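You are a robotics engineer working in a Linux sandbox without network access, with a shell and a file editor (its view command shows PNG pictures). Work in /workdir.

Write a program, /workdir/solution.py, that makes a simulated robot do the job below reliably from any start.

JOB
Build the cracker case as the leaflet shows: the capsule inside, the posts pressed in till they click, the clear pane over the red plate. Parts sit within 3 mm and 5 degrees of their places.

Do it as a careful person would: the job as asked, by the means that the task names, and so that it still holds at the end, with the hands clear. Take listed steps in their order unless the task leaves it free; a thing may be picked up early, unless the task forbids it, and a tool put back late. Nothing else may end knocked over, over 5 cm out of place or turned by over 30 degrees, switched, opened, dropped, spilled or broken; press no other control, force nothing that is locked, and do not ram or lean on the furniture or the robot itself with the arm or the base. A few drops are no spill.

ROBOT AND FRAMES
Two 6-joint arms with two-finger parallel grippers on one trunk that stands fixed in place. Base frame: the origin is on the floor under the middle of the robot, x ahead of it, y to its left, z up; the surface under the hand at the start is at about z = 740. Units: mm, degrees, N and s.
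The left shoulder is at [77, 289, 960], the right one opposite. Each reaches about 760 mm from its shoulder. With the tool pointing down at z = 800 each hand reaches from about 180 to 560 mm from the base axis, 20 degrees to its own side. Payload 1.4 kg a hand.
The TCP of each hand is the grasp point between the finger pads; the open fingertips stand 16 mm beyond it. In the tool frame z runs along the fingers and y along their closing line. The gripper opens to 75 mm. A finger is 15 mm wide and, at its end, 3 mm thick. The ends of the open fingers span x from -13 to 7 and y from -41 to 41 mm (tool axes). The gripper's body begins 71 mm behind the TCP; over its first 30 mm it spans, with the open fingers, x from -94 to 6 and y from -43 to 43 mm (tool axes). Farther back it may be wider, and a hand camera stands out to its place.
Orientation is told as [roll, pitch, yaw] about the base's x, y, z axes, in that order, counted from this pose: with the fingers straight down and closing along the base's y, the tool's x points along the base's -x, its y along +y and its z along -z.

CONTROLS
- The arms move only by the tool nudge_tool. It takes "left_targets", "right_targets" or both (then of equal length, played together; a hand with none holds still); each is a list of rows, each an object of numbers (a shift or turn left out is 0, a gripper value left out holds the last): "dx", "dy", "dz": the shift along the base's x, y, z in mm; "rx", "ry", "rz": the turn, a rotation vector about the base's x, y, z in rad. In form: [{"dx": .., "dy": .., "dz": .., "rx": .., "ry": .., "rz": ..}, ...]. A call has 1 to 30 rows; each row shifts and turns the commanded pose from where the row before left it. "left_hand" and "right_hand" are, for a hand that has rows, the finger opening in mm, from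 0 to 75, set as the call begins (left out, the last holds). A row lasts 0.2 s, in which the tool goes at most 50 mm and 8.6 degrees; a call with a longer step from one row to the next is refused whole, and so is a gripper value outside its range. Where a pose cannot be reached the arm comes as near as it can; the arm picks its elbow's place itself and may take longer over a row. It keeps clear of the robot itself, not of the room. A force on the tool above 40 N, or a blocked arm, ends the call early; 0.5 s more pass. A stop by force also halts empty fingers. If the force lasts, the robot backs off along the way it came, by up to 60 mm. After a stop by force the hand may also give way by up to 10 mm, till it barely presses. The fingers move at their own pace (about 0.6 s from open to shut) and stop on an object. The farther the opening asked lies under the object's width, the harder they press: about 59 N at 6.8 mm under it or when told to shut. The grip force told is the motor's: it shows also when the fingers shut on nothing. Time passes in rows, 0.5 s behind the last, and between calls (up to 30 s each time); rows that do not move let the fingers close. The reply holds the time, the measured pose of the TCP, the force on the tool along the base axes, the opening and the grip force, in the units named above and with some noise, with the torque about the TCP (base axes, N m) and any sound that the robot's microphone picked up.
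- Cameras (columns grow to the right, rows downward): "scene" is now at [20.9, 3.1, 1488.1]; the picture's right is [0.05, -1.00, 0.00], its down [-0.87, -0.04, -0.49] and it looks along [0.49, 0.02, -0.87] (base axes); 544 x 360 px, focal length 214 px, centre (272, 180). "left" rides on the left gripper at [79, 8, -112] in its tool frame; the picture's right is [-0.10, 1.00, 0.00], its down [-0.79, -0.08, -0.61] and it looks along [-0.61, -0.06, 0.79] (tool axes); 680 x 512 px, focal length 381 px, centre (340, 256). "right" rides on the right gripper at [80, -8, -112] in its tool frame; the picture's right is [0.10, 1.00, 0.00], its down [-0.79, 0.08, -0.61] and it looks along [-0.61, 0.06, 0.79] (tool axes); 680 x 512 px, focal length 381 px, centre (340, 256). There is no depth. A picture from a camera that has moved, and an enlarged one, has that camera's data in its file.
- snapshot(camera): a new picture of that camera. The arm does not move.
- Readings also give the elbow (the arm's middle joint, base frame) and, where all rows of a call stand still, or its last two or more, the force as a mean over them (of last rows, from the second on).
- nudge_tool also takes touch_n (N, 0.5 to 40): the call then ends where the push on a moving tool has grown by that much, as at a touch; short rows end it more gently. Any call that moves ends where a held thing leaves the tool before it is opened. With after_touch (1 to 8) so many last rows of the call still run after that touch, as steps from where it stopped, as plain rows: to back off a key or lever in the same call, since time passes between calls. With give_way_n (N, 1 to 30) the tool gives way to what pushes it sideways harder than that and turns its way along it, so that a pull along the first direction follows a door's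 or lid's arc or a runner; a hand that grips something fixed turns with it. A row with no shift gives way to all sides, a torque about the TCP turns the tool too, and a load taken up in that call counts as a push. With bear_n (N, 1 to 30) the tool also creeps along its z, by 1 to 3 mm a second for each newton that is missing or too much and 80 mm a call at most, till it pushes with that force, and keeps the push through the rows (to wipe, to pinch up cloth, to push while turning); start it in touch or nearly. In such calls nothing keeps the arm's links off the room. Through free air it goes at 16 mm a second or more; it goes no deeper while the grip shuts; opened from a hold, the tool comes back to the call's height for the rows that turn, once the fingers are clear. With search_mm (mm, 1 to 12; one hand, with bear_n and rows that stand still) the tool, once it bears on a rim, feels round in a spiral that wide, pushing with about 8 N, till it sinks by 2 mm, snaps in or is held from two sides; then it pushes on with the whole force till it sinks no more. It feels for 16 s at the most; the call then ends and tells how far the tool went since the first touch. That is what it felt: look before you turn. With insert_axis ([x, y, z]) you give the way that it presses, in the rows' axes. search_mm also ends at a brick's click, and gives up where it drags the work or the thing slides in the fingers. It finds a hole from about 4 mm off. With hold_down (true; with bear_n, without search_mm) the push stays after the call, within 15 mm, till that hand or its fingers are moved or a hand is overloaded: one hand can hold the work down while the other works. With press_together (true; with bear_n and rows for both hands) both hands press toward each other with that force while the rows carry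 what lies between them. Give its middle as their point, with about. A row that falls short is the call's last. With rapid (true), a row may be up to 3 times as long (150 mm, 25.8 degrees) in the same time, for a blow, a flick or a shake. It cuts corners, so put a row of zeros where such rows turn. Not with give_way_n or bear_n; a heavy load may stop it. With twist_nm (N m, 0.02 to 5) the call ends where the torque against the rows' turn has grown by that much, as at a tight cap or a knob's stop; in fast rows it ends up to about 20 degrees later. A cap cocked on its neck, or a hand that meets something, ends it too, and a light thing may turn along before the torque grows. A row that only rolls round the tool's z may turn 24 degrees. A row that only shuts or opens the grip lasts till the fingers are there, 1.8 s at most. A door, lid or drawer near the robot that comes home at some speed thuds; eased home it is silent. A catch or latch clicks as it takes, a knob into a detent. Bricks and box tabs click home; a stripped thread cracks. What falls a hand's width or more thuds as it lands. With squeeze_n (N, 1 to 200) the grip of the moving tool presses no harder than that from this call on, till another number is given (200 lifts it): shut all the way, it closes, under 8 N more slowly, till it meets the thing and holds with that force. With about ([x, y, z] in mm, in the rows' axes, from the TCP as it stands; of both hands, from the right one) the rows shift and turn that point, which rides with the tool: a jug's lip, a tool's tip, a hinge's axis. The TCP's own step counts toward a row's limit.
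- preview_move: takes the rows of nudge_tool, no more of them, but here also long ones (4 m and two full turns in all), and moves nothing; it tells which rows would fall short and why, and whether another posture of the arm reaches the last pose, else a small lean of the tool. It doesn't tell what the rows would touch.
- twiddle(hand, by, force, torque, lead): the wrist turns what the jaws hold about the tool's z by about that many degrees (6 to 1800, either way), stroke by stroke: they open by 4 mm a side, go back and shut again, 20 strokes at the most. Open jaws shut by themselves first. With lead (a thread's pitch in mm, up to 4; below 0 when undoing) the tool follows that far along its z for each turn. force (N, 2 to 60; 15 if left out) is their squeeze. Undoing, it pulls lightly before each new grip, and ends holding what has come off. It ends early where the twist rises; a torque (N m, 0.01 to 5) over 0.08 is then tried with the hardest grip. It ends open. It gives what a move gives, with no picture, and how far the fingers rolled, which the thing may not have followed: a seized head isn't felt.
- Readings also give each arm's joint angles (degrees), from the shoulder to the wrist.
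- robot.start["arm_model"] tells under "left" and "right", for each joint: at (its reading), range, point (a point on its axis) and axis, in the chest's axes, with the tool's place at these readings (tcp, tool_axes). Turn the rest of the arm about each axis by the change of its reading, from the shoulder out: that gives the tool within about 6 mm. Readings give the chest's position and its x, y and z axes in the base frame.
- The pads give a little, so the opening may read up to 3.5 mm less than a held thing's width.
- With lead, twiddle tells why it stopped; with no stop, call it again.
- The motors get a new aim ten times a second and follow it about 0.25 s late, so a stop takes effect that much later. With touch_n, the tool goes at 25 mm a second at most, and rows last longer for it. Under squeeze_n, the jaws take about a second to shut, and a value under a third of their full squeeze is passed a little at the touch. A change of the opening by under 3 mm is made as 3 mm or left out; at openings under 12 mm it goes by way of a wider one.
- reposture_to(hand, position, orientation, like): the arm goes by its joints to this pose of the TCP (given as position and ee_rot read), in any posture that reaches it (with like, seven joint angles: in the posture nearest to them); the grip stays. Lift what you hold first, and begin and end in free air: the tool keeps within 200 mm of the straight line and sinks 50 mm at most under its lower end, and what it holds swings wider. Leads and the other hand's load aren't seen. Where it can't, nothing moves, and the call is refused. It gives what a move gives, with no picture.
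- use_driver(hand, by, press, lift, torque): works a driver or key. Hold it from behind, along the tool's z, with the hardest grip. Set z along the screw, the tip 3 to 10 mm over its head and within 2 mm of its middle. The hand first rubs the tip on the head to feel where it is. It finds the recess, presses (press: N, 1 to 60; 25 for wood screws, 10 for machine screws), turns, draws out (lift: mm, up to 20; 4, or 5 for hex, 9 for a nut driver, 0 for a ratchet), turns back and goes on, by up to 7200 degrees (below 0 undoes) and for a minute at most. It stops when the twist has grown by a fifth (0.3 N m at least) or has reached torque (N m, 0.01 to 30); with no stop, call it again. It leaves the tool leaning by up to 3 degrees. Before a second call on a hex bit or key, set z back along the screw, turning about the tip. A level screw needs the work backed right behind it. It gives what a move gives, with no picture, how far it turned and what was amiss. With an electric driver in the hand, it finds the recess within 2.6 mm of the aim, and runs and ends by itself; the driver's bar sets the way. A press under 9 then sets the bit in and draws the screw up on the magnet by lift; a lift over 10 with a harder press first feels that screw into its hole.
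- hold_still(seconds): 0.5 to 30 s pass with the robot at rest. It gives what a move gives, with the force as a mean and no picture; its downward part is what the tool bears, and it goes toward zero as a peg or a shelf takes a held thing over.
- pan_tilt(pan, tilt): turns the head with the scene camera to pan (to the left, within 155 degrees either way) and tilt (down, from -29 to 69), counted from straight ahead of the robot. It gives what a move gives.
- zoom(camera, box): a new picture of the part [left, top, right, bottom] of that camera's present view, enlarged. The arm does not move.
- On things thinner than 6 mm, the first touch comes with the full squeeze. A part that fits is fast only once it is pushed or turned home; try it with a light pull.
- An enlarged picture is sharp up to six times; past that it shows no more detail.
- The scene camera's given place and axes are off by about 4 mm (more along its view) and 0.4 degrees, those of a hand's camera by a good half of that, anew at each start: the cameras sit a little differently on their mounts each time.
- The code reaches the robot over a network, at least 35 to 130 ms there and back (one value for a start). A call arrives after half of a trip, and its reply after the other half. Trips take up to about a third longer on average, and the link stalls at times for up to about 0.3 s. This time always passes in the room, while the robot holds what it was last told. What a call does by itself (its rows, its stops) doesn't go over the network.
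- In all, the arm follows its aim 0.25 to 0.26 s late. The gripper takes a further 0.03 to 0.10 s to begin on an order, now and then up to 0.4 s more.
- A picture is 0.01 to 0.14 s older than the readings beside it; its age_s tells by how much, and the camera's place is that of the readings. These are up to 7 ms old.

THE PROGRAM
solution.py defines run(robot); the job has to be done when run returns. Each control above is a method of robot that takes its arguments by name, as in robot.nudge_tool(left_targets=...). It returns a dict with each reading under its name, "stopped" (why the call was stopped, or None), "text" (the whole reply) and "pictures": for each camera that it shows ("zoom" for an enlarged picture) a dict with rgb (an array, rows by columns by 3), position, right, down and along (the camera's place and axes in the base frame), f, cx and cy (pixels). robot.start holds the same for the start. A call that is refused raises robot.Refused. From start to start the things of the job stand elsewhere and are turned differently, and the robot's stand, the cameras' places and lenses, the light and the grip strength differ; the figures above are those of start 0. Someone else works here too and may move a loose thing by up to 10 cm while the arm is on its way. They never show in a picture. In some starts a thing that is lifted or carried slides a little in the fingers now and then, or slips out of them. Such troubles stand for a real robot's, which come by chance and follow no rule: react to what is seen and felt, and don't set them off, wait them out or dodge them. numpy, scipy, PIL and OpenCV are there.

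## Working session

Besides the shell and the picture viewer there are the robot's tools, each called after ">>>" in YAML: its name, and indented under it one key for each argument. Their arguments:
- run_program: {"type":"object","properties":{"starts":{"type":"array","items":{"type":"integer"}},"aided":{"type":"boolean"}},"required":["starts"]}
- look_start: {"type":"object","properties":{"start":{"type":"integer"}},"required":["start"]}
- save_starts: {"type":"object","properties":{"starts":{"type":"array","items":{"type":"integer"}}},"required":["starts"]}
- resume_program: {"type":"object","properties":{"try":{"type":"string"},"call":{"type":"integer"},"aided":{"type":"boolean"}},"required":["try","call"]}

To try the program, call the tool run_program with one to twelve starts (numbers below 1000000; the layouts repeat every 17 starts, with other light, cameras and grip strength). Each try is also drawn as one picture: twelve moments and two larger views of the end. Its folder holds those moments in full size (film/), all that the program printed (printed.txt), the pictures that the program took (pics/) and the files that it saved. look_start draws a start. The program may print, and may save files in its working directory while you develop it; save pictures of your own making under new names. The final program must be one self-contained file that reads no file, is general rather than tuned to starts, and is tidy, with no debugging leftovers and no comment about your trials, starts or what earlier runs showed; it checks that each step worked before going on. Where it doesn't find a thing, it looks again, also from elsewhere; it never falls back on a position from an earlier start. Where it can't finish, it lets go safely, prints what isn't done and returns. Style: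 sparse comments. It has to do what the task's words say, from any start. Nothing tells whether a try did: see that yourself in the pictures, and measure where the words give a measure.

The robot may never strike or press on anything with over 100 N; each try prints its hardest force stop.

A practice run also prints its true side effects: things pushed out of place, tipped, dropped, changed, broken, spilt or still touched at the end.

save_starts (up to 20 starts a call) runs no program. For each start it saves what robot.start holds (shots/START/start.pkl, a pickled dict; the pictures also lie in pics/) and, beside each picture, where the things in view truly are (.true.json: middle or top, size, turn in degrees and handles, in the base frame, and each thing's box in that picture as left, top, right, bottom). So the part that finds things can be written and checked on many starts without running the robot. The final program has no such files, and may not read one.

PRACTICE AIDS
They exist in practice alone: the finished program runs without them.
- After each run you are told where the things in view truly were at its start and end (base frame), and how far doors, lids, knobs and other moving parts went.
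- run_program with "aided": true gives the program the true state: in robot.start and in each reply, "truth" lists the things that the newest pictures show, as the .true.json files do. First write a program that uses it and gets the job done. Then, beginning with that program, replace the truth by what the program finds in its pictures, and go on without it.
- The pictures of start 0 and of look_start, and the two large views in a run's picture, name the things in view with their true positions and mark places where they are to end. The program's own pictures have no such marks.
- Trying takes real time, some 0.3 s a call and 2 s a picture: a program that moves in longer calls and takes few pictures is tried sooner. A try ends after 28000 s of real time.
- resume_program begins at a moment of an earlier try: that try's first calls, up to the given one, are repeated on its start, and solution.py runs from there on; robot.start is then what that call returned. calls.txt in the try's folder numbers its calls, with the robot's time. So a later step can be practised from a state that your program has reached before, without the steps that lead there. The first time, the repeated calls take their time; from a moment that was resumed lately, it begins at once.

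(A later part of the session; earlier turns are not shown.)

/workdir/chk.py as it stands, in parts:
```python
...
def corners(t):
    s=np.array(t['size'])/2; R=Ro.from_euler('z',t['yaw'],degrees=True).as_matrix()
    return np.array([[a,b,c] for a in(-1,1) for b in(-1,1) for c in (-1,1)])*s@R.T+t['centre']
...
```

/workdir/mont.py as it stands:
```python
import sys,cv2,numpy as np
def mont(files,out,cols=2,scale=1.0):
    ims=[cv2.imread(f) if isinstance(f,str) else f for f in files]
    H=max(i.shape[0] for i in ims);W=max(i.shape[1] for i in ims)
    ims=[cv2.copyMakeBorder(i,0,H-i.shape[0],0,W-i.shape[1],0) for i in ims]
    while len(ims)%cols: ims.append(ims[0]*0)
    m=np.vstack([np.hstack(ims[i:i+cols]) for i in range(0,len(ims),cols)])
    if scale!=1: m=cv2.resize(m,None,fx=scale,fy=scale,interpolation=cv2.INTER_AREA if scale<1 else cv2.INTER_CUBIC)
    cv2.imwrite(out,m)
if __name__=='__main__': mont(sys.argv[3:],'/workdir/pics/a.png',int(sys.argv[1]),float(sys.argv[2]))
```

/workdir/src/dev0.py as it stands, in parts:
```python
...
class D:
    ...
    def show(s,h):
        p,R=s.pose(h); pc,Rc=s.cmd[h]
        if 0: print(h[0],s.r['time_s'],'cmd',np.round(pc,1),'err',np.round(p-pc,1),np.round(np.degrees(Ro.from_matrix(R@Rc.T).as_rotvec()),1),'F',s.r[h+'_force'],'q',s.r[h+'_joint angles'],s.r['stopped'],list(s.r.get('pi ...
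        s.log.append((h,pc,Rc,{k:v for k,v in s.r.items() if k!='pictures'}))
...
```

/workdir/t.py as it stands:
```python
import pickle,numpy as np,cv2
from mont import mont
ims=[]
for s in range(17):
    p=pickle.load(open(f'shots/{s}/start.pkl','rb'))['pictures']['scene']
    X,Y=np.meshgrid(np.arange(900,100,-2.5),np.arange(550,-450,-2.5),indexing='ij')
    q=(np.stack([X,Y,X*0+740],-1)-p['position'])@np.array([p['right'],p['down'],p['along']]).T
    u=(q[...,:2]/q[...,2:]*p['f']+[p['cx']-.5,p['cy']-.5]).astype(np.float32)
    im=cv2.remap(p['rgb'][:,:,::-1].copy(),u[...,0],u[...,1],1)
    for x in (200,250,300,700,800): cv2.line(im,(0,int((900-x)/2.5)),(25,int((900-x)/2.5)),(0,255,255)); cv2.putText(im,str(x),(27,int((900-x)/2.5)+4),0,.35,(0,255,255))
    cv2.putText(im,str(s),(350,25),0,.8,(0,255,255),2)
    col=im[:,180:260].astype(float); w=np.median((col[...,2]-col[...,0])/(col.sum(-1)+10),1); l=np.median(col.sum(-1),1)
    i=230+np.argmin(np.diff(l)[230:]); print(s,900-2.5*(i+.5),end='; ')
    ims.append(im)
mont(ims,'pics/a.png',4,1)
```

View /workdir/pics/a.png

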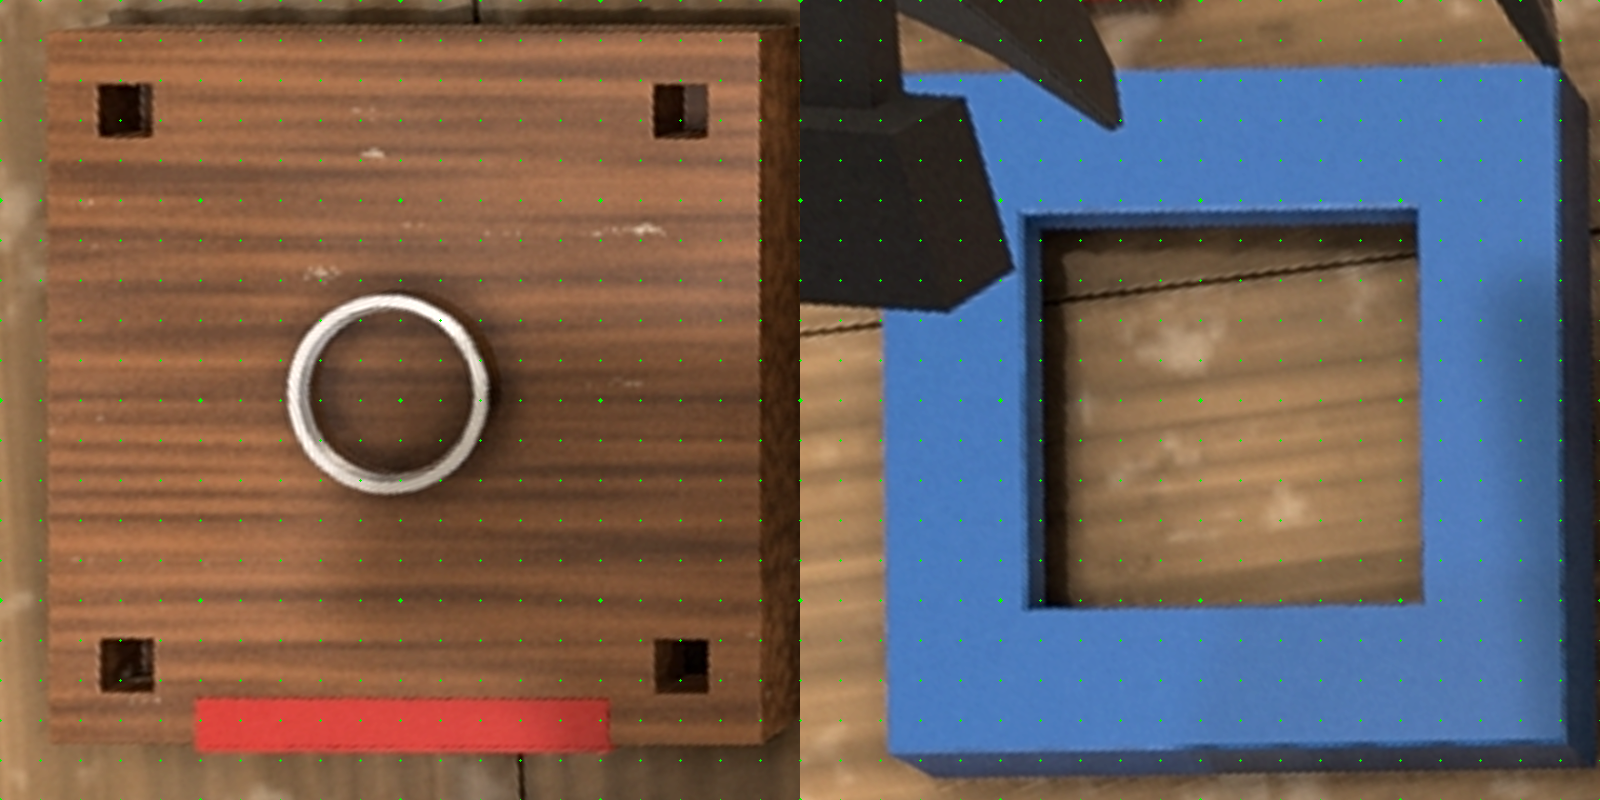

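```bash
cd /workdir; cat > src/a_geometry.py <<'E'
"""Builds the cracker case: capsule, posts, panes, top frame, lid.

Models of the parts are fitted to the edges in the pictures of all three cameras. The fits place the
parts, and they teach each arm how far it truly is from its readings. Lengths in mm, angles in degrees.
"""
import functools
import itertools

import cv2
import numpy as np
from scipy.spatial import ConvexHull
from scipy.spatial.transform import Rotation

TABLE = 740.0
PLINTH_HEIGHT = 24.0
SOCKET = 70.0
POST_HEIGHT = 130.0
TENON = 14.0
PANE = 128.0
DOWN = np.diag([-1.0, 1.0, -1.0, 1.0])


class Failed(Exception):
    """A step did not work."""


# ---------------------------------------------------------------- poses

def shift(x=0.0, y=0.0, z=0.0):
    T = np.eye(4)
    T[:3, 3] = x, y, z
    return T


def turn(axis, degrees):
    i, j = {'x': (1, 2), 'y': (2, 0), 'z': (0, 1)}[axis]
    T = np.eye(4)
    T[i, i] = T[j, j] = np.cos(np.radians(degrees))
    T[j, i] = np.sin(np.radians(degrees))
    T[i, j] = -T[j, i]
    return T


def flat(x, y, z, yaw):
    return shift(x, y, z) @ turn('z', yaw)


def pointing(yaw, tilt=0.0):
    """The tool pointing down, its fingers swung forward by tilt, then turned by yaw."""
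    return turn('z', yaw) @ turn('y', -tilt) @ DOWN


def yaw_of(T):
    return float(np.degrees(np.arctan2(T[1, 0], T[0, 0])))


def lean_of(T):
    return float(np.degrees(np.arccos(np.clip(T[2, 2], -1, 1))))


def wrap(angle, period=360.0):
    return (angle + period / 2) % period - period / 2


def inv(T):
    out = np.eye(4)
    out[:3, :3] = T[:3, :3].T
    out[:3, 3] = -T[:3, :3].T @ T[:3, 3]
    return out


def apply(T, points):
    return np.asarray(points, float) @ T[:3, :3].T + T[:3, 3]


def exp6(d):
    T = shift(*d[:3])
    T[:3, :3] = Rotation.from_rotvec(d[3:], degrees=True).as_matrix()
    return T


def log6(T):
    return np.r_[T[:3, 3], Rotation.from_matrix(T[:3, :3]).as_rotvec(degrees=True)]


def apart(A, B):
    d = log6(inv(A) @ B)
    return np.linalg.norm(d[:3]), np.linalg.norm(d[3:])


# ---------------------------------------------------------------- shapes

COLOURS = dict(wood=(150, 115, 75), plinth=(135, 85, 55), hole=(35, 20, 12), red=(190, 45, 45),
               blue=(45, 80, 130), orange=(225, 120, 30), white=(185, 180, 172), metal=(112, 92, 72),
               holder=(150, 115, 60), black=(42, 42, 42), robot=(42, 42, 42))
PAINT = {name: i for i, name in enumerate(COLOURS)}


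class Shape:
    """Convex solids, each given as (corners, paint) or (corners, paint, paint of the top)."""

    def __init__(self, solids):
        planes, paints, owner, edges = [], [], [], []
        for k, (corners, paint, *top) in enumerate(solids):
            hull = ConvexHull(corners).equations
            hull = hull[np.unique(np.round(hull, 3) + 0.0, axis=0, return_index=True)[1]]
            on = (np.abs(corners @ hull[:, :3].T + hull[:, 3]) < 0.01).astype(int)
            edges += [corners[pair] for pair in np.argwhere(np.triu(on @ on.T >= 2, 1))]
            planes += list(hull)
            paints += [PAINT[top[0] if top and plane[2] > 0.9 else paint] for plane in hull]
            owner += [k] * len(hull)
        self.planes, self.paints, self.owner, self.edges = map(np.array, (planes, paints, owner, edges))
        self.starts = np.flatnonzero(np.diff(self.owner, prepend=-1))
        self.corners = np.vstack([solid[0] for solid in solids])
        self.middle = (self.corners.min(0) + self.corners.max(0)) / 2
        self.radius = np.linalg.norm(self.corners - self.middle, axis=1).max()

    def distance(self, points):
        heights = points @ self.planes[:, :3].T + self.planes[:, 3]
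        return np.maximum.reduceat(heights, self.starts, axis=-1).min(-1)

    def hit(self, origin, rays):
        """Depth of the first hit of each ray, and the plane that it hits."""
        slope = rays @ self.planes[:, :3].T
        slope[np.abs(slope) < 1e-9] = 1e-9
        t = -(self.planes[:, :3] @ origin + self.planes[:, 3]) / slope
        entering = np.where(slope < 0, t, -np.inf)
        near = np.maximum.reduceat(entering, self.starts, axis=1)
        far = np.minimum.reduceat(np.where(slope > 0, t, np.inf), self.starts, axis=1)
        near[(near > far) | (near < 20)] = np.inf
        first = near.argmin(1)
        return near.min(1), np.where(self.owner == first[:, None], entering, -np.inf).argmax(1)


def box(x, y, z):
    spans = [s if isinstance(s, tuple) else (-s, s) for s in (x, y, z)]
    return np.array(list(itertools.product(*spans)), float)


def drum(radius, z, sides=32):
    a = np.arange(sides) * 2 * np.pi / sides
    return np.array([(radius * np.cos(t), radius * np.sin(t), h) for t in a for h in z])


def around(corners, count=4):
    return [apply(turn('z', k * 360 / count), corners) for k in range(count)]


def ring(inner, outer, z, count=24):
    c, s = np.cos(np.pi / count), np.sin(np.pi / count)
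    return around(np.array([(r * c, r * s * k, h) for r in (inner, outer) for k in (-1, 1) for h in z]), count)


def painted(solids, *paints):
    return [(corners, *paints) for corners in solids]


def hand_solids(opening, side):
    """Fingers, slide, barrel, wrist and camera of a gripper, in its tool frame."""
    solids = []
    for s in (-1, 1):
        def cut(z, back, thick):
            return [(x, s * (opening / 2 + y), z) for x in (back, 7) for y in (0, thick)]
        solids += [np.array(cut(16, -9, 3) + cut(-14, -37, 8)), np.array(cut(-14, -37, 8) + cut(-48, -70, 28))]
    wide = max(52.0, opening / 2 + 28)
    return solids + [box((-94, 8), wide, (-88, -48)), drum(31, (-150, -88), 8) - (44, 0, 0),
                     box((-15, 85), (8 * side - 6, 8 * side + 6), (-130, -116)),
                     box((70, 102), (8 * side - 14, 8 * side + 14), (-137, -105))]


# The plinth's frame lies on its top face, with the red plate toward -y; a post's at its shoulder;
# a pane's in the middle of its lower edge; the others' in the middle of their undersides.
PLINTH = Shape([(box(90, 90, (-PLINTH_HEIGHT, 0)), 'plinth'), (box(52, (-92, -78), (-PLINTH_HEIGHT + 1, 0.3)), 'red')]
               + painted(around(box(6.6, 6.6, (-1, 0.05)) + (SOCKET, SOCKET, 0)), 'hole')
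               + painted(ring(21.2, 25.2, (0, 7)), 'white'))
POST = Shape(painted(around(box((2, 10), (2, 10), (0, POST_HEIGHT))) + [box(5, 5, (0, POST_HEIGHT))], 'metal', 'white'))
BLUE_PANE = Shape([(box(PANE / 2, 1.5, (0, PANE)), 'blue')])
CLEAR_PANE = Shape(painted([box(58, 1.5, (z, z + 5)) for z in (6, 117)]
                           + [box((x, x + 5), 1.5, (6, 122)) for x in (-58, 53)], 'white'))
CAPSULE = Shape([(drum(20, (0, 23)), 'white'), (drum(20.5, (23, 32)), 'orange')])
FRAME = Shape(painted(around(box((50, 86), 86, (10, 20))) + around(box((82, 86), 86, (0, 10))), 'blue'))
LID = Shape([(box(59, 59, (6, 11)), 'red'), (box(48, 48, (0, 6)), 'red'), (drum(11, (11, 37), 24), 'black')])
POST_HOLDER = Shape([(box(105, 28, (0, 22)), 'holder')])
PANE_SLOTS = (-67.5, -22.5, 22.5, 67.5)
PANE_HOLDER = Shape(painted([box(60, 90, (0, 10))] + [box(50, (y + a, y + b), (10, 34)) for y in PANE_SLOTS
                                                     for a, b in ((-10, -2), (2, 10))], 'holder'))
E
cat > src/b_vision.py <<'E'


# ---------------------------------------------------------------- fitting models to pictures

FEATURES = np.array([[1 / 3, 1, 0], [1 / 3, -1, -1], [1 / 3, 0, 1]], np.float32) * np.float32([0.5, 1, 1])
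SHADES = np.log(np.array(list(COLOURS.values())) + 20.0) @ FEATURES


class Node:
    """A pose relative to a parent, with its uncertainty along and about its own axes."""

    def __init__(self, T, sigma=0.0, parent=None, shape=None, name=''):
        self.parent, self.shape, self.name = parent, shape, name
        self.put(T, sigma)

    def put(self, T, sigma):
        self.T = T.copy()
        sigma = np.ravel(sigma).astype(float)
        self.cov = np.diag(np.repeat(sigma, 6 // len(sigma)) ** 2 + 1e-8)

    def loosen(self, sigma):
        sigma = np.ravel(sigma).astype(float)
        self.cov = self.cov + np.diag(np.repeat(sigma, 6 // len(sigma)) ** 2)

    def attach(self, parent, sigma):
        pose = self.pose
        self.parent = parent
        self.put(inv(parent.pose) @ pose if parent else pose, sigma)

    @property
    def pose(self):
        return self.parent.pose @ self.T if self.parent else self.T

    @property
    def at(self):
        return self.pose[:3, 3]

    def chain(self):
        return [self] + (self.parent.chain() if self.parent else [])


class View:
    """A picture and the node of the camera that took it."""

    def __init__(self, picture, camera):
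        self.rgb, self.camera, self.f = np.ascontiguousarray(picture['rgb'][:, :, :3]), camera, float(picture['f'])
        self.centre = np.array([picture['cx'], picture['cy']]) - 0.5
        self.size = np.array(self.rgb.shape[1::-1])

    @functools.cached_property
    def smooth(self):
        return cv2.GaussianBlur(self.rgb.astype(np.float32), (0, 0), 0.7)

    @functools.cached_property
    def shades(self):
        return np.log(self.smooth + 20) @ FEATURES

    def project(self, points):
        p = apply(inv(self.camera.pose), points)
        return p[..., :2] / np.maximum(p[..., 2:], 1.0) * self.f + self.centre

    def inside(self, pixels, margin=0):
        return ((pixels > margin) & (pixels < self.size - 1 - margin)).all(-1)

    def rays(self, pixels):
        d = (np.asarray(pixels, float) - self.centre) / self.f
        return np.concatenate([d, np.ones_like(d[..., :1])], -1) @ self.camera.pose[:3, :3].T

    def on_plane(self, pixels, z):
        rays = self.rays(pixels)
        return self.camera.at + rays * (z - self.camera.at[2]) / rays[..., 2:]

    def cast(self, pixels, bodies):
        """Depth, paint and normal of what the model shows at these pixels."""
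        rays, origin = self.rays(pixels), self.camera.at
        depth, paint, normal = np.full(len(rays), np.inf), np.zeros(len(rays), int), np.zeros((len(rays), 3))
        unit = rays / np.linalg.norm(rays, axis=1, keepdims=True)
        for body in bodies:
            T, shape = body.pose, body.shape
            to_middle = apply(T, shape.middle) - origin
            near = np.flatnonzero(to_middle @ to_middle - (unit @ to_middle) ** 2 < shape.radius ** 2)
            if len(near):
                t, plane = shape.hit(apply(inv(T), origin), rays[near] @ T[:3, :3])
                closer = t < depth[near]
                near, plane = near[closer], plane[closer]
                depth[near], paint[near] = t[closer], shape.paints[plane]
                normal[near] = shape.planes[plane, :3] @ T[:3, :3].T
        return depth, paint, normal


class Edges:
    """Points along the edges of one body that a view should show."""

    def __init__(self, view, body, scene, spacing=7.0):
        self.view, self.body = view, body
        T, edges = body.pose, body.shape.edges
        to_camera = inv(view.camera.pose) @ T
        ends = apply(to_camera, edges)
        length = np.linalg.norm(np.diff(view.project(apply(T, edges)), axis=1)[:, 0], axis=1)
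        count = np.where((ends[..., 2].max(1) > 25) & (length > 2), np.clip(length // spacing, 1, 120), 0).astype(int)
        edge = np.repeat(np.arange(len(edges)), count)
        along = (np.arange(len(edge)) - np.repeat(np.cumsum(count) - count, count) + 0.5) / count[edge]
        direction = edges[edge, 1] - edges[edge, 0]
        points = edges[edge, 0] + direction * along[:, None]
        depth = apply(to_camera, points)[:, 2]
        pixels = view.project(apply(T, points))
        keep = view.inside(pixels, 4) & (depth > 25)
        edge, direction, points, depth, pixels = (a[keep] for a in (edge, direction, points, depth, pixels))
        tangent = view.project(apply(T, points + direction * 0.01)) - pixels
        normal = tangent[:, ::-1] * (1, -1) / (np.linalg.norm(tangent, axis=1, keepdims=True) + 1e-12)
        rays = np.vstack([pixels + normal * k for k in (-0.05, 0.05, -1.8, 1.8)])
        d, paint, facing = (a.reshape(4, len(pixels), *a.shape[1:]) for a in view.cast(rays, scene))
        touches = np.abs(d[:2] - depth) < 1.0
        same = touches.all(0) & (paint[0] == paint[1]) & ((facing[0] * facing[1]).sum(1) > 0.9)
        keep = touches.any(0) & (d[:2].min(0) > depth - 1.0) & ~same & (paint != PAINT['robot']).all(0)
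        self.points, self.normal, self.pixels, self.depth, edge = (a[keep] for a in (points, normal, pixels, depth, edge))
        step = (SHADES[paint[1]] - SHADES[paint[0]])[keep]
        size = np.linalg.norm(step, axis=1)
        self.known = (size > 0.3) & ((paint[0] == paint[2]) & (paint[1] == paint[3]))[keep]
        self.step = step / np.maximum(size, 0.3)[:, None]
        self.full = np.where(self.known, np.clip(0.4 * size, 0.12, 0.3), 0.09)
        self.trust = np.where(self.known, 1.0, 0.4) / np.sqrt(np.maximum(np.bincount(edge)[edge] / 3, 1))

    def __len__(self):
        return len(self.points)

    def response(self, change):
        """How well changes of shade across the points (points, ..., 3) match the expected ones; 1 is good."""
        shape = (-1,) + (1,) * (change.ndim - 2)
        signed = (change * self.step.reshape(shape + (3,))).sum(-1)
        plain = np.sqrt((change * change).sum(-1))
        return np.where(self.known.reshape(shape), signed, plain) / self.full.reshape(shape)

    def search(self, reach):
        """Finds up to four edges in the picture within reach of each point."""
        s = np.arange(-reach - 4, reach + 5, dtype=float)
        n = self.normal[:, None]
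        grid = self.pixels[:, None] + n * s[:, None]
        profile = np.mean([cv2.remap(self.view.smooth, (grid + k * n[..., ::-1] * (1, -1)).astype(np.float32), None,
                                     cv2.INTER_LINEAR, borderMode=cv2.BORDER_REPLICATE) for k in (-2, -1, 0, 1, 2)], 0)
        shade = np.log(profile + 20) @ FEATURES
        r = self.response(shade[:, 2:] - shade[:, :-2]) * 1.6
        peak = np.where((r[:, 3:-3] >= r[:, 2:-4]) & (r[:, 3:-3] > r[:, 4:-2]), r[:, 3:-3], 0)
        best = np.argsort(-peak, axis=1)[:, :4]
        rows = np.arange(len(peak))[:, None]
        strength = peak[rows, best]
        self.strength = np.clip(strength - 0.3, 0, 1) * np.sqrt(np.maximum(strength, 0) / (strength[:, :1] + 1e-6))
        slope = np.linalg.norm(profile[:, 2:] - profile[:, :-2], axis=2)
        best = best + 3
        best += np.argmax([slope[rows, best + k] for k in (-1, 0, 1)], 0) - 1
        a, b, c = (slope[rows, best + k] for k in (-1, 0, 1))
        self.offset = s[1:-1][best] + np.clip((a - c) / np.minimum(2 * (a - 2 * b + c), -1e-6), -0.6, 0.6)

    def misfit(self):
        now = self.view.project(apply(self.body.pose, self.points))
        return self.offset - ((now - self.pixels) * self.normal).sum(1)[:, None]

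    def slack(self):
        return np.hypot(0.45, 0.12 * self.view.f / self.depth)

    def matched(self):
        near = np.abs(self.misfit()) < 2.5 * self.slack()[:, None]
        return np.minimum(2 * (self.strength * near).max(1), 1)

    def jacobian(self, nodes):
        """Pixels (points, 2) that the points move for each freedom of the nodes."""
        camera, world = self.view.camera.pose, apply(self.body.pose, self.points)
        p = apply(inv(camera), world)
        g = (camera[:3, :2].T - (p[:, :2] / p[:, 2:])[..., None] * camera[:3, 2]) * (self.view.f / p[:, 2])[:, None, None]
        J = np.zeros((len(p), 2, 6 * len(nodes)))
        moves, sees = self.body.chain(), self.view.camera.chain()
        for k, node in enumerate(nodes):
            sign = (node in moves) - (node in sees)
            if sign:
                T = node.pose
                J[..., 6 * k:6 * k + 3] = sign * g @ T[:3, :3]
                J[..., 6 * k + 3:6 * k + 6] = sign * np.radians(np.cross((world - T[:3, 3])[:, None], g) @ T[:3, :3])
        return J


def visible_edges(views, bodies, scene, spacing=7.0):
    return [e for e in (Edges(v, b, scene, spacing) for v in views for b in bodies) if len(e)]


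def scatter(view, bodies, scene, node, rng):
    """The step of a node, within its uncertainty, that brings the bodies' edges onto those of the picture."""
    groups = visible_edges([view], bodies, scene, 14.0)
    if not groups:
        return np.zeros(6)
    root = np.linalg.cholesky(node.cov)
    slopes = [(e.jacobian([node]) @ root).astype(np.float32) for e in groups]
    motion = np.vstack(slopes).reshape(-1, 6)
    metric = motion.T @ motion / len(motion)
    total = sum(e.trust.sum() for e in groups)
    tries = np.vstack([np.zeros(6), rng.normal(size=(900, 6)) * 1.3])
    widest = np.clip(np.sqrt(np.trace(metric)) / 3, 2, 9)
    for blur in np.geomspace(widest, 1.2, 5):
        image = cv2.GaussianBlur(view.shades, (0, 0), blur)
        score = -0.003 * total * (tries ** 2).sum(1)
        for e, J in zip(groups, slopes):
            at = e.pixels[:, None].astype(np.float32) + (J @ tries.T.astype(np.float32)).transpose(0, 2, 1)
            across = (e.normal[:, None] * blur * 1.2).astype(np.float32)
            change = np.subtract(*(cv2.remap(image, at + k * across, None, cv2.INTER_LINEAR,
                                             borderMode=cv2.BORDER_REPLICATE) for k in (1, -1)))
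            r = np.clip(e.response(change) * 0.6, -0.5, 1)
            score += (e.trust * np.where(e.known, 1, 0.6 / blur ** 0.5)) @ r
        leaders = []
        for i in np.argsort(-score)[:200]:
            if len(leaders) < 8 and all((tries[i] - o) @ metric @ (tries[i] - o) > (0.5 * blur) ** 2 for o in leaders):
                leaders.append(tries[i])
        spread = np.linalg.cholesky(np.linalg.inv(metric / (0.45 * blur) ** 2 + np.eye(6) * 2))
        tries = np.vstack([leaders, np.repeat(leaders, 50, 0) + rng.normal(size=(50 * len(leaders), 6)) @ spread.T])
    return root @ tries[0]


def fit(views, bodies, scene, nodes, rough=(), reach=7):
    """Moves the nodes till the bodies' edges lie on those of the views, and narrows their uncertainty.

    rough lists (view, bodies, node) for nodes that have to be searched for first. Returns, for each
    body, the share of its edges that were found and how much edge there was to find.
    """
    priors = [node.T.copy() for node in nodes]
    belief = np.zeros((6 * len(nodes),) * 2)
    for k, node in enumerate(nodes):
        belief[6 * k:6 * k + 6, 6 * k:6 * k + 6] = np.linalg.inv(node.cov)
    rng = np.random.default_rng(0)
    for view, guides, node in rough:
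        node.T = node.T @ exp6(scatter(view, guides, scene, node, rng))
    groups, H = [], belief
    for widths in ((reach / 2, reach / 3, reach / 4), (reach / 4, reach / 7, 0, 0, 0)):
        groups = visible_edges(views, bodies, scene)
        for e in groups:
            e.search(int(max(4, 2.2 * widths[0])))
            e.slopes = np.einsum('ni,nij->nj', e.normal, e.jacobian(nodes))
        for width in widths:
            H = belief.copy()
            pull = -belief @ np.concatenate([log6(inv(T) @ node.T) for T, node in zip(priors, nodes)])
            for e in groups:
                r, sigma = e.misfit(), np.hypot(e.slack(), width)[:, None]
                w = e.strength * np.exp(-0.5 * (r / (1.3 * sigma)) ** 2)
                w *= e.trust[:, None] / (w.sum(1, keepdims=True) + 0.15) / sigma ** 2
                H += e.slopes.T @ (e.slopes * w.sum(1)[:, None])
                pull += e.slopes.T @ (w * r).sum(1)
            for node, step in zip(nodes, np.linalg.solve(H, pull).reshape(-1, 6)):
                node.T = node.T @ exp6(step)
    cov = np.linalg.inv(H)
    for k, node in enumerate(nodes):
        node.cov = cov[6 * k:6 * k + 6, 6 * k:6 * k + 6]
    return Match(groups, nodes, cov)


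class Match:
    """The outcome of a fit."""

    def __init__(self, groups, nodes, cov):
        self.groups, self.nodes, self.cov = groups, nodes, cov
        self.found = [e.matched() for e in groups]

    def tally(self, body=None, camera=None):
        pairs = [(e.trust, found) for e, found in zip(self.groups, self.found)
                 if body in (None, e.body) and camera in (None, e.view.camera)]
        return sum(t @ f for t, f in pairs), sum(t.sum() for t, _ in pairs)

    def share(self, body=None, camera=None):
        found, total = self.tally(body, camera)
        return found / (total + 1.0)
E
cat > dbg.py <<'E'
import numpy as np,cv2
def overlay(match,view,k=1,gain=1.2):
    im=cv2.resize(np.clip(view.rgb[:,:,::-1]*gain,0,255).astype(np.uint8),None,fx=k,fy=k,interpolation=cv2.INTER_CUBIC)
    for e,f in zip(match.groups,match.found):
        if e.view is not view: continue
        T=e.body.pose; now=view.project(e.points@T[:3,:3].T+T[:3,3])
        for u,ok,kn in zip(now,f,e.known):
            c=((0,255,0) if kn else (255,255,0)) if ok>.5 else ((0,0,255) if kn else (255,0,255))
            cv2.circle(im,tuple(np.round(((u+.5)*k-.5)*16).astype(int).tolist()),18,c,-1,cv2.LINE_AA,4)
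    return im
def wire(view,bodies,im=None,col=(0,255,255)):
    im=view.rgb[:,:,::-1].copy() if im is None else im
    for b in bodies:
        T=b.pose
        for a,c in view.project(b.shape.edges@T[:3,:3].T+T[:3,3]):
            if np.abs([a,c]).max()<5000: cv2.line(im,tuple(a.astype(int).tolist()),tuple(c.astype(int).tolist()),col,1)
    return im
E
cat src/a_geometry.py src/b_vision.py > t.py; cat >> t.py <<'E'
import json,pickle,time,dbg
from mont import mont
np.set_printoptions(precision=2,suppress=True,linewidth=200)
def load(n):
    p=json.load(open(n+'.json')); p['rgb']=cv2.imread(n+'.png')[:,:,::-1]; return p
def campose(p):
    T=shift(*p['position']); T[:3,:3]=Rotation.from_matrix(np.array([p['right'],p['down'],p['along']]).T).as_matrix(); return T
S=(3,3,0,0,0,1)
pl=Node(flat(435,134,764,177),S,shape=PLINTH,name='pl'); fr=Node(flat(382,351,740,-97),S,shape=FRAME,name='fr'); lid=Node(flat(560,411,740,174),S,shape=LID,name='lid'); cap=Node(flat(553,-37,740,0),(3,3,0,0,0,0),shape=CAPSULE,name='cap')
ph=Node(flat(335.5,-84,740,-82),S,shape=POST_HOLDER,name='ph'); posts=[Node(shift(x,0,22),(.3,.3,.3,.5,.5,1),ph,POST,'post') for x in (-78,-26,26,78)]
rk=Node(flat(514,-167,740,-101),S,shape=PANE_HOLDER,name='rack'); panes=[Node(shift(0,y,10),(1,.5,0,1,0,.5),rk,CLEAR_PANE if i==1 else BLUE_PANE,'pane') for i,y in enumerate(PANE_SLOTS)]
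things=[pl,fr,lid,cap,ph,rk]+posts+panes
_,P=pickle.load(open('runs/007_start6/data.pkl','rb'))
ps=[load(f'runs/002_start6/pics/0{k}_zoom') for k in (12,13,14)]+[P['s_pl'],P['s_lid']]
cam=Node(campose(ps[0]),(4,.4)); V=[View(p,cam) for p in ps]
t=time.time()
m=fit(V,things,things,[cam]+things,rough=[(V[3],[pl],pl),(V[0],panes,rk),(V[1],posts,ph),(V[2],[fr],fr),(V[4],[lid],lid),(V[0],[cap],cap)])
print(time.time()-t, log6(inv(campose(ps[0]))@cam.T))
for b in things: print(b.name,log6(b.T),round(m.share(b),2),round(m.tally(b)[1]))
mont([dbg.overlay(m,v) for v in V],'pics/a.png',3)
ims=[]
for n,z in (('posts',['posts_z']),('pl',['pl_z1','pl_z2']),('fr',[]),('lid',[])):
    p=P[n]; r=p['reply']; h=p['cam']
    T=shift(*r[h+'_position']); T[:3,:3]=Rotation.from_euler('xyz',r[h+'_ee_rot'],degrees=True).as_matrix(); T=T@DOWN
    hand=Node(T,(7,2.5),shape=Shape(painted(hand_solids(75,1 if h=='left' else -1),'robot'))); c=Node(inv(T)@campose(p),0,hand)
    W=[View(P[k],c) for k in [n]+z]; t=time.time()
    m=fit(W,things,things+[hand],[hand],rough=[(W[0],things,hand)])
    print(n,time.time()-t,log6(inv(T)@hand.T),np.sqrt(np.diag(hand.cov)),m.share())
    ims+=[dbg.overlay(m,v) for v in W]; dbg.wire(W[0],[hand],ims[-len(W)])
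mont([ims[i] for i in (0,1,2,4,5,6)],'pics/b.png',2)
E
python3 t.py
```

```text
0.5020439624786377 [ 0.83  2.14 -7.26  0.19 -0.25  0.28]
pl [435.68 133.93 764.    -0.    -0.   176.75] 0.81 189
fr [381.68 351.6  740.    -0.    -0.   -96.45] 0.86 170
lid [560.75 412.56 740.     0.     0.   174.16] 0.55 115
cap [553.76 -36.81 740.     0.    -0.     0.  ] 0.78 52
ph [335.82 -84.82 740.    -0.    -0.   -82.3 ] 0.81 22
rack [ 514.36 -167.36  740.     -0.     -0.   -101.3 ] 0.66 59
post [-78.08   0.05  21.95  -0.04  -0.    -0.41] 0.85 78
post [-26.07   0.16  22.01   0.06   0.02  -0.17] 0.8 56
post [26.07  0.18 22.05  0.06  0.   -0.23] 0.75 54
post [78.04  0.18 22.06  0.08  0.05  0.1 ] 0.79 55
pane [ -0.07 -66.93  10.     0.17  -0.    -0.04] 0.96 39
pane [  0.13 -22.49  10.    -0.22  -0.    -0.05] 0.49 45
pane [-0.32 22.56 10.   -0.11 -0.   -0.15] 0.86 19
pane [-0.09 67.56 10.   -0.13 -0.   -0.12] 0.95 22Traceback (most recent call last):
  File "/workdir/t.py", line 476, in <module>
    T=shift(*r[h+'_position']); T[:3,:3]=Rotation.from_euler('xyz',r[h+'_ee_rot'],degrees=True).as_matrix(); T=T@DOWN
             ~^^^^^^^^^^^^^^^
KeyError: 'right_position'
```

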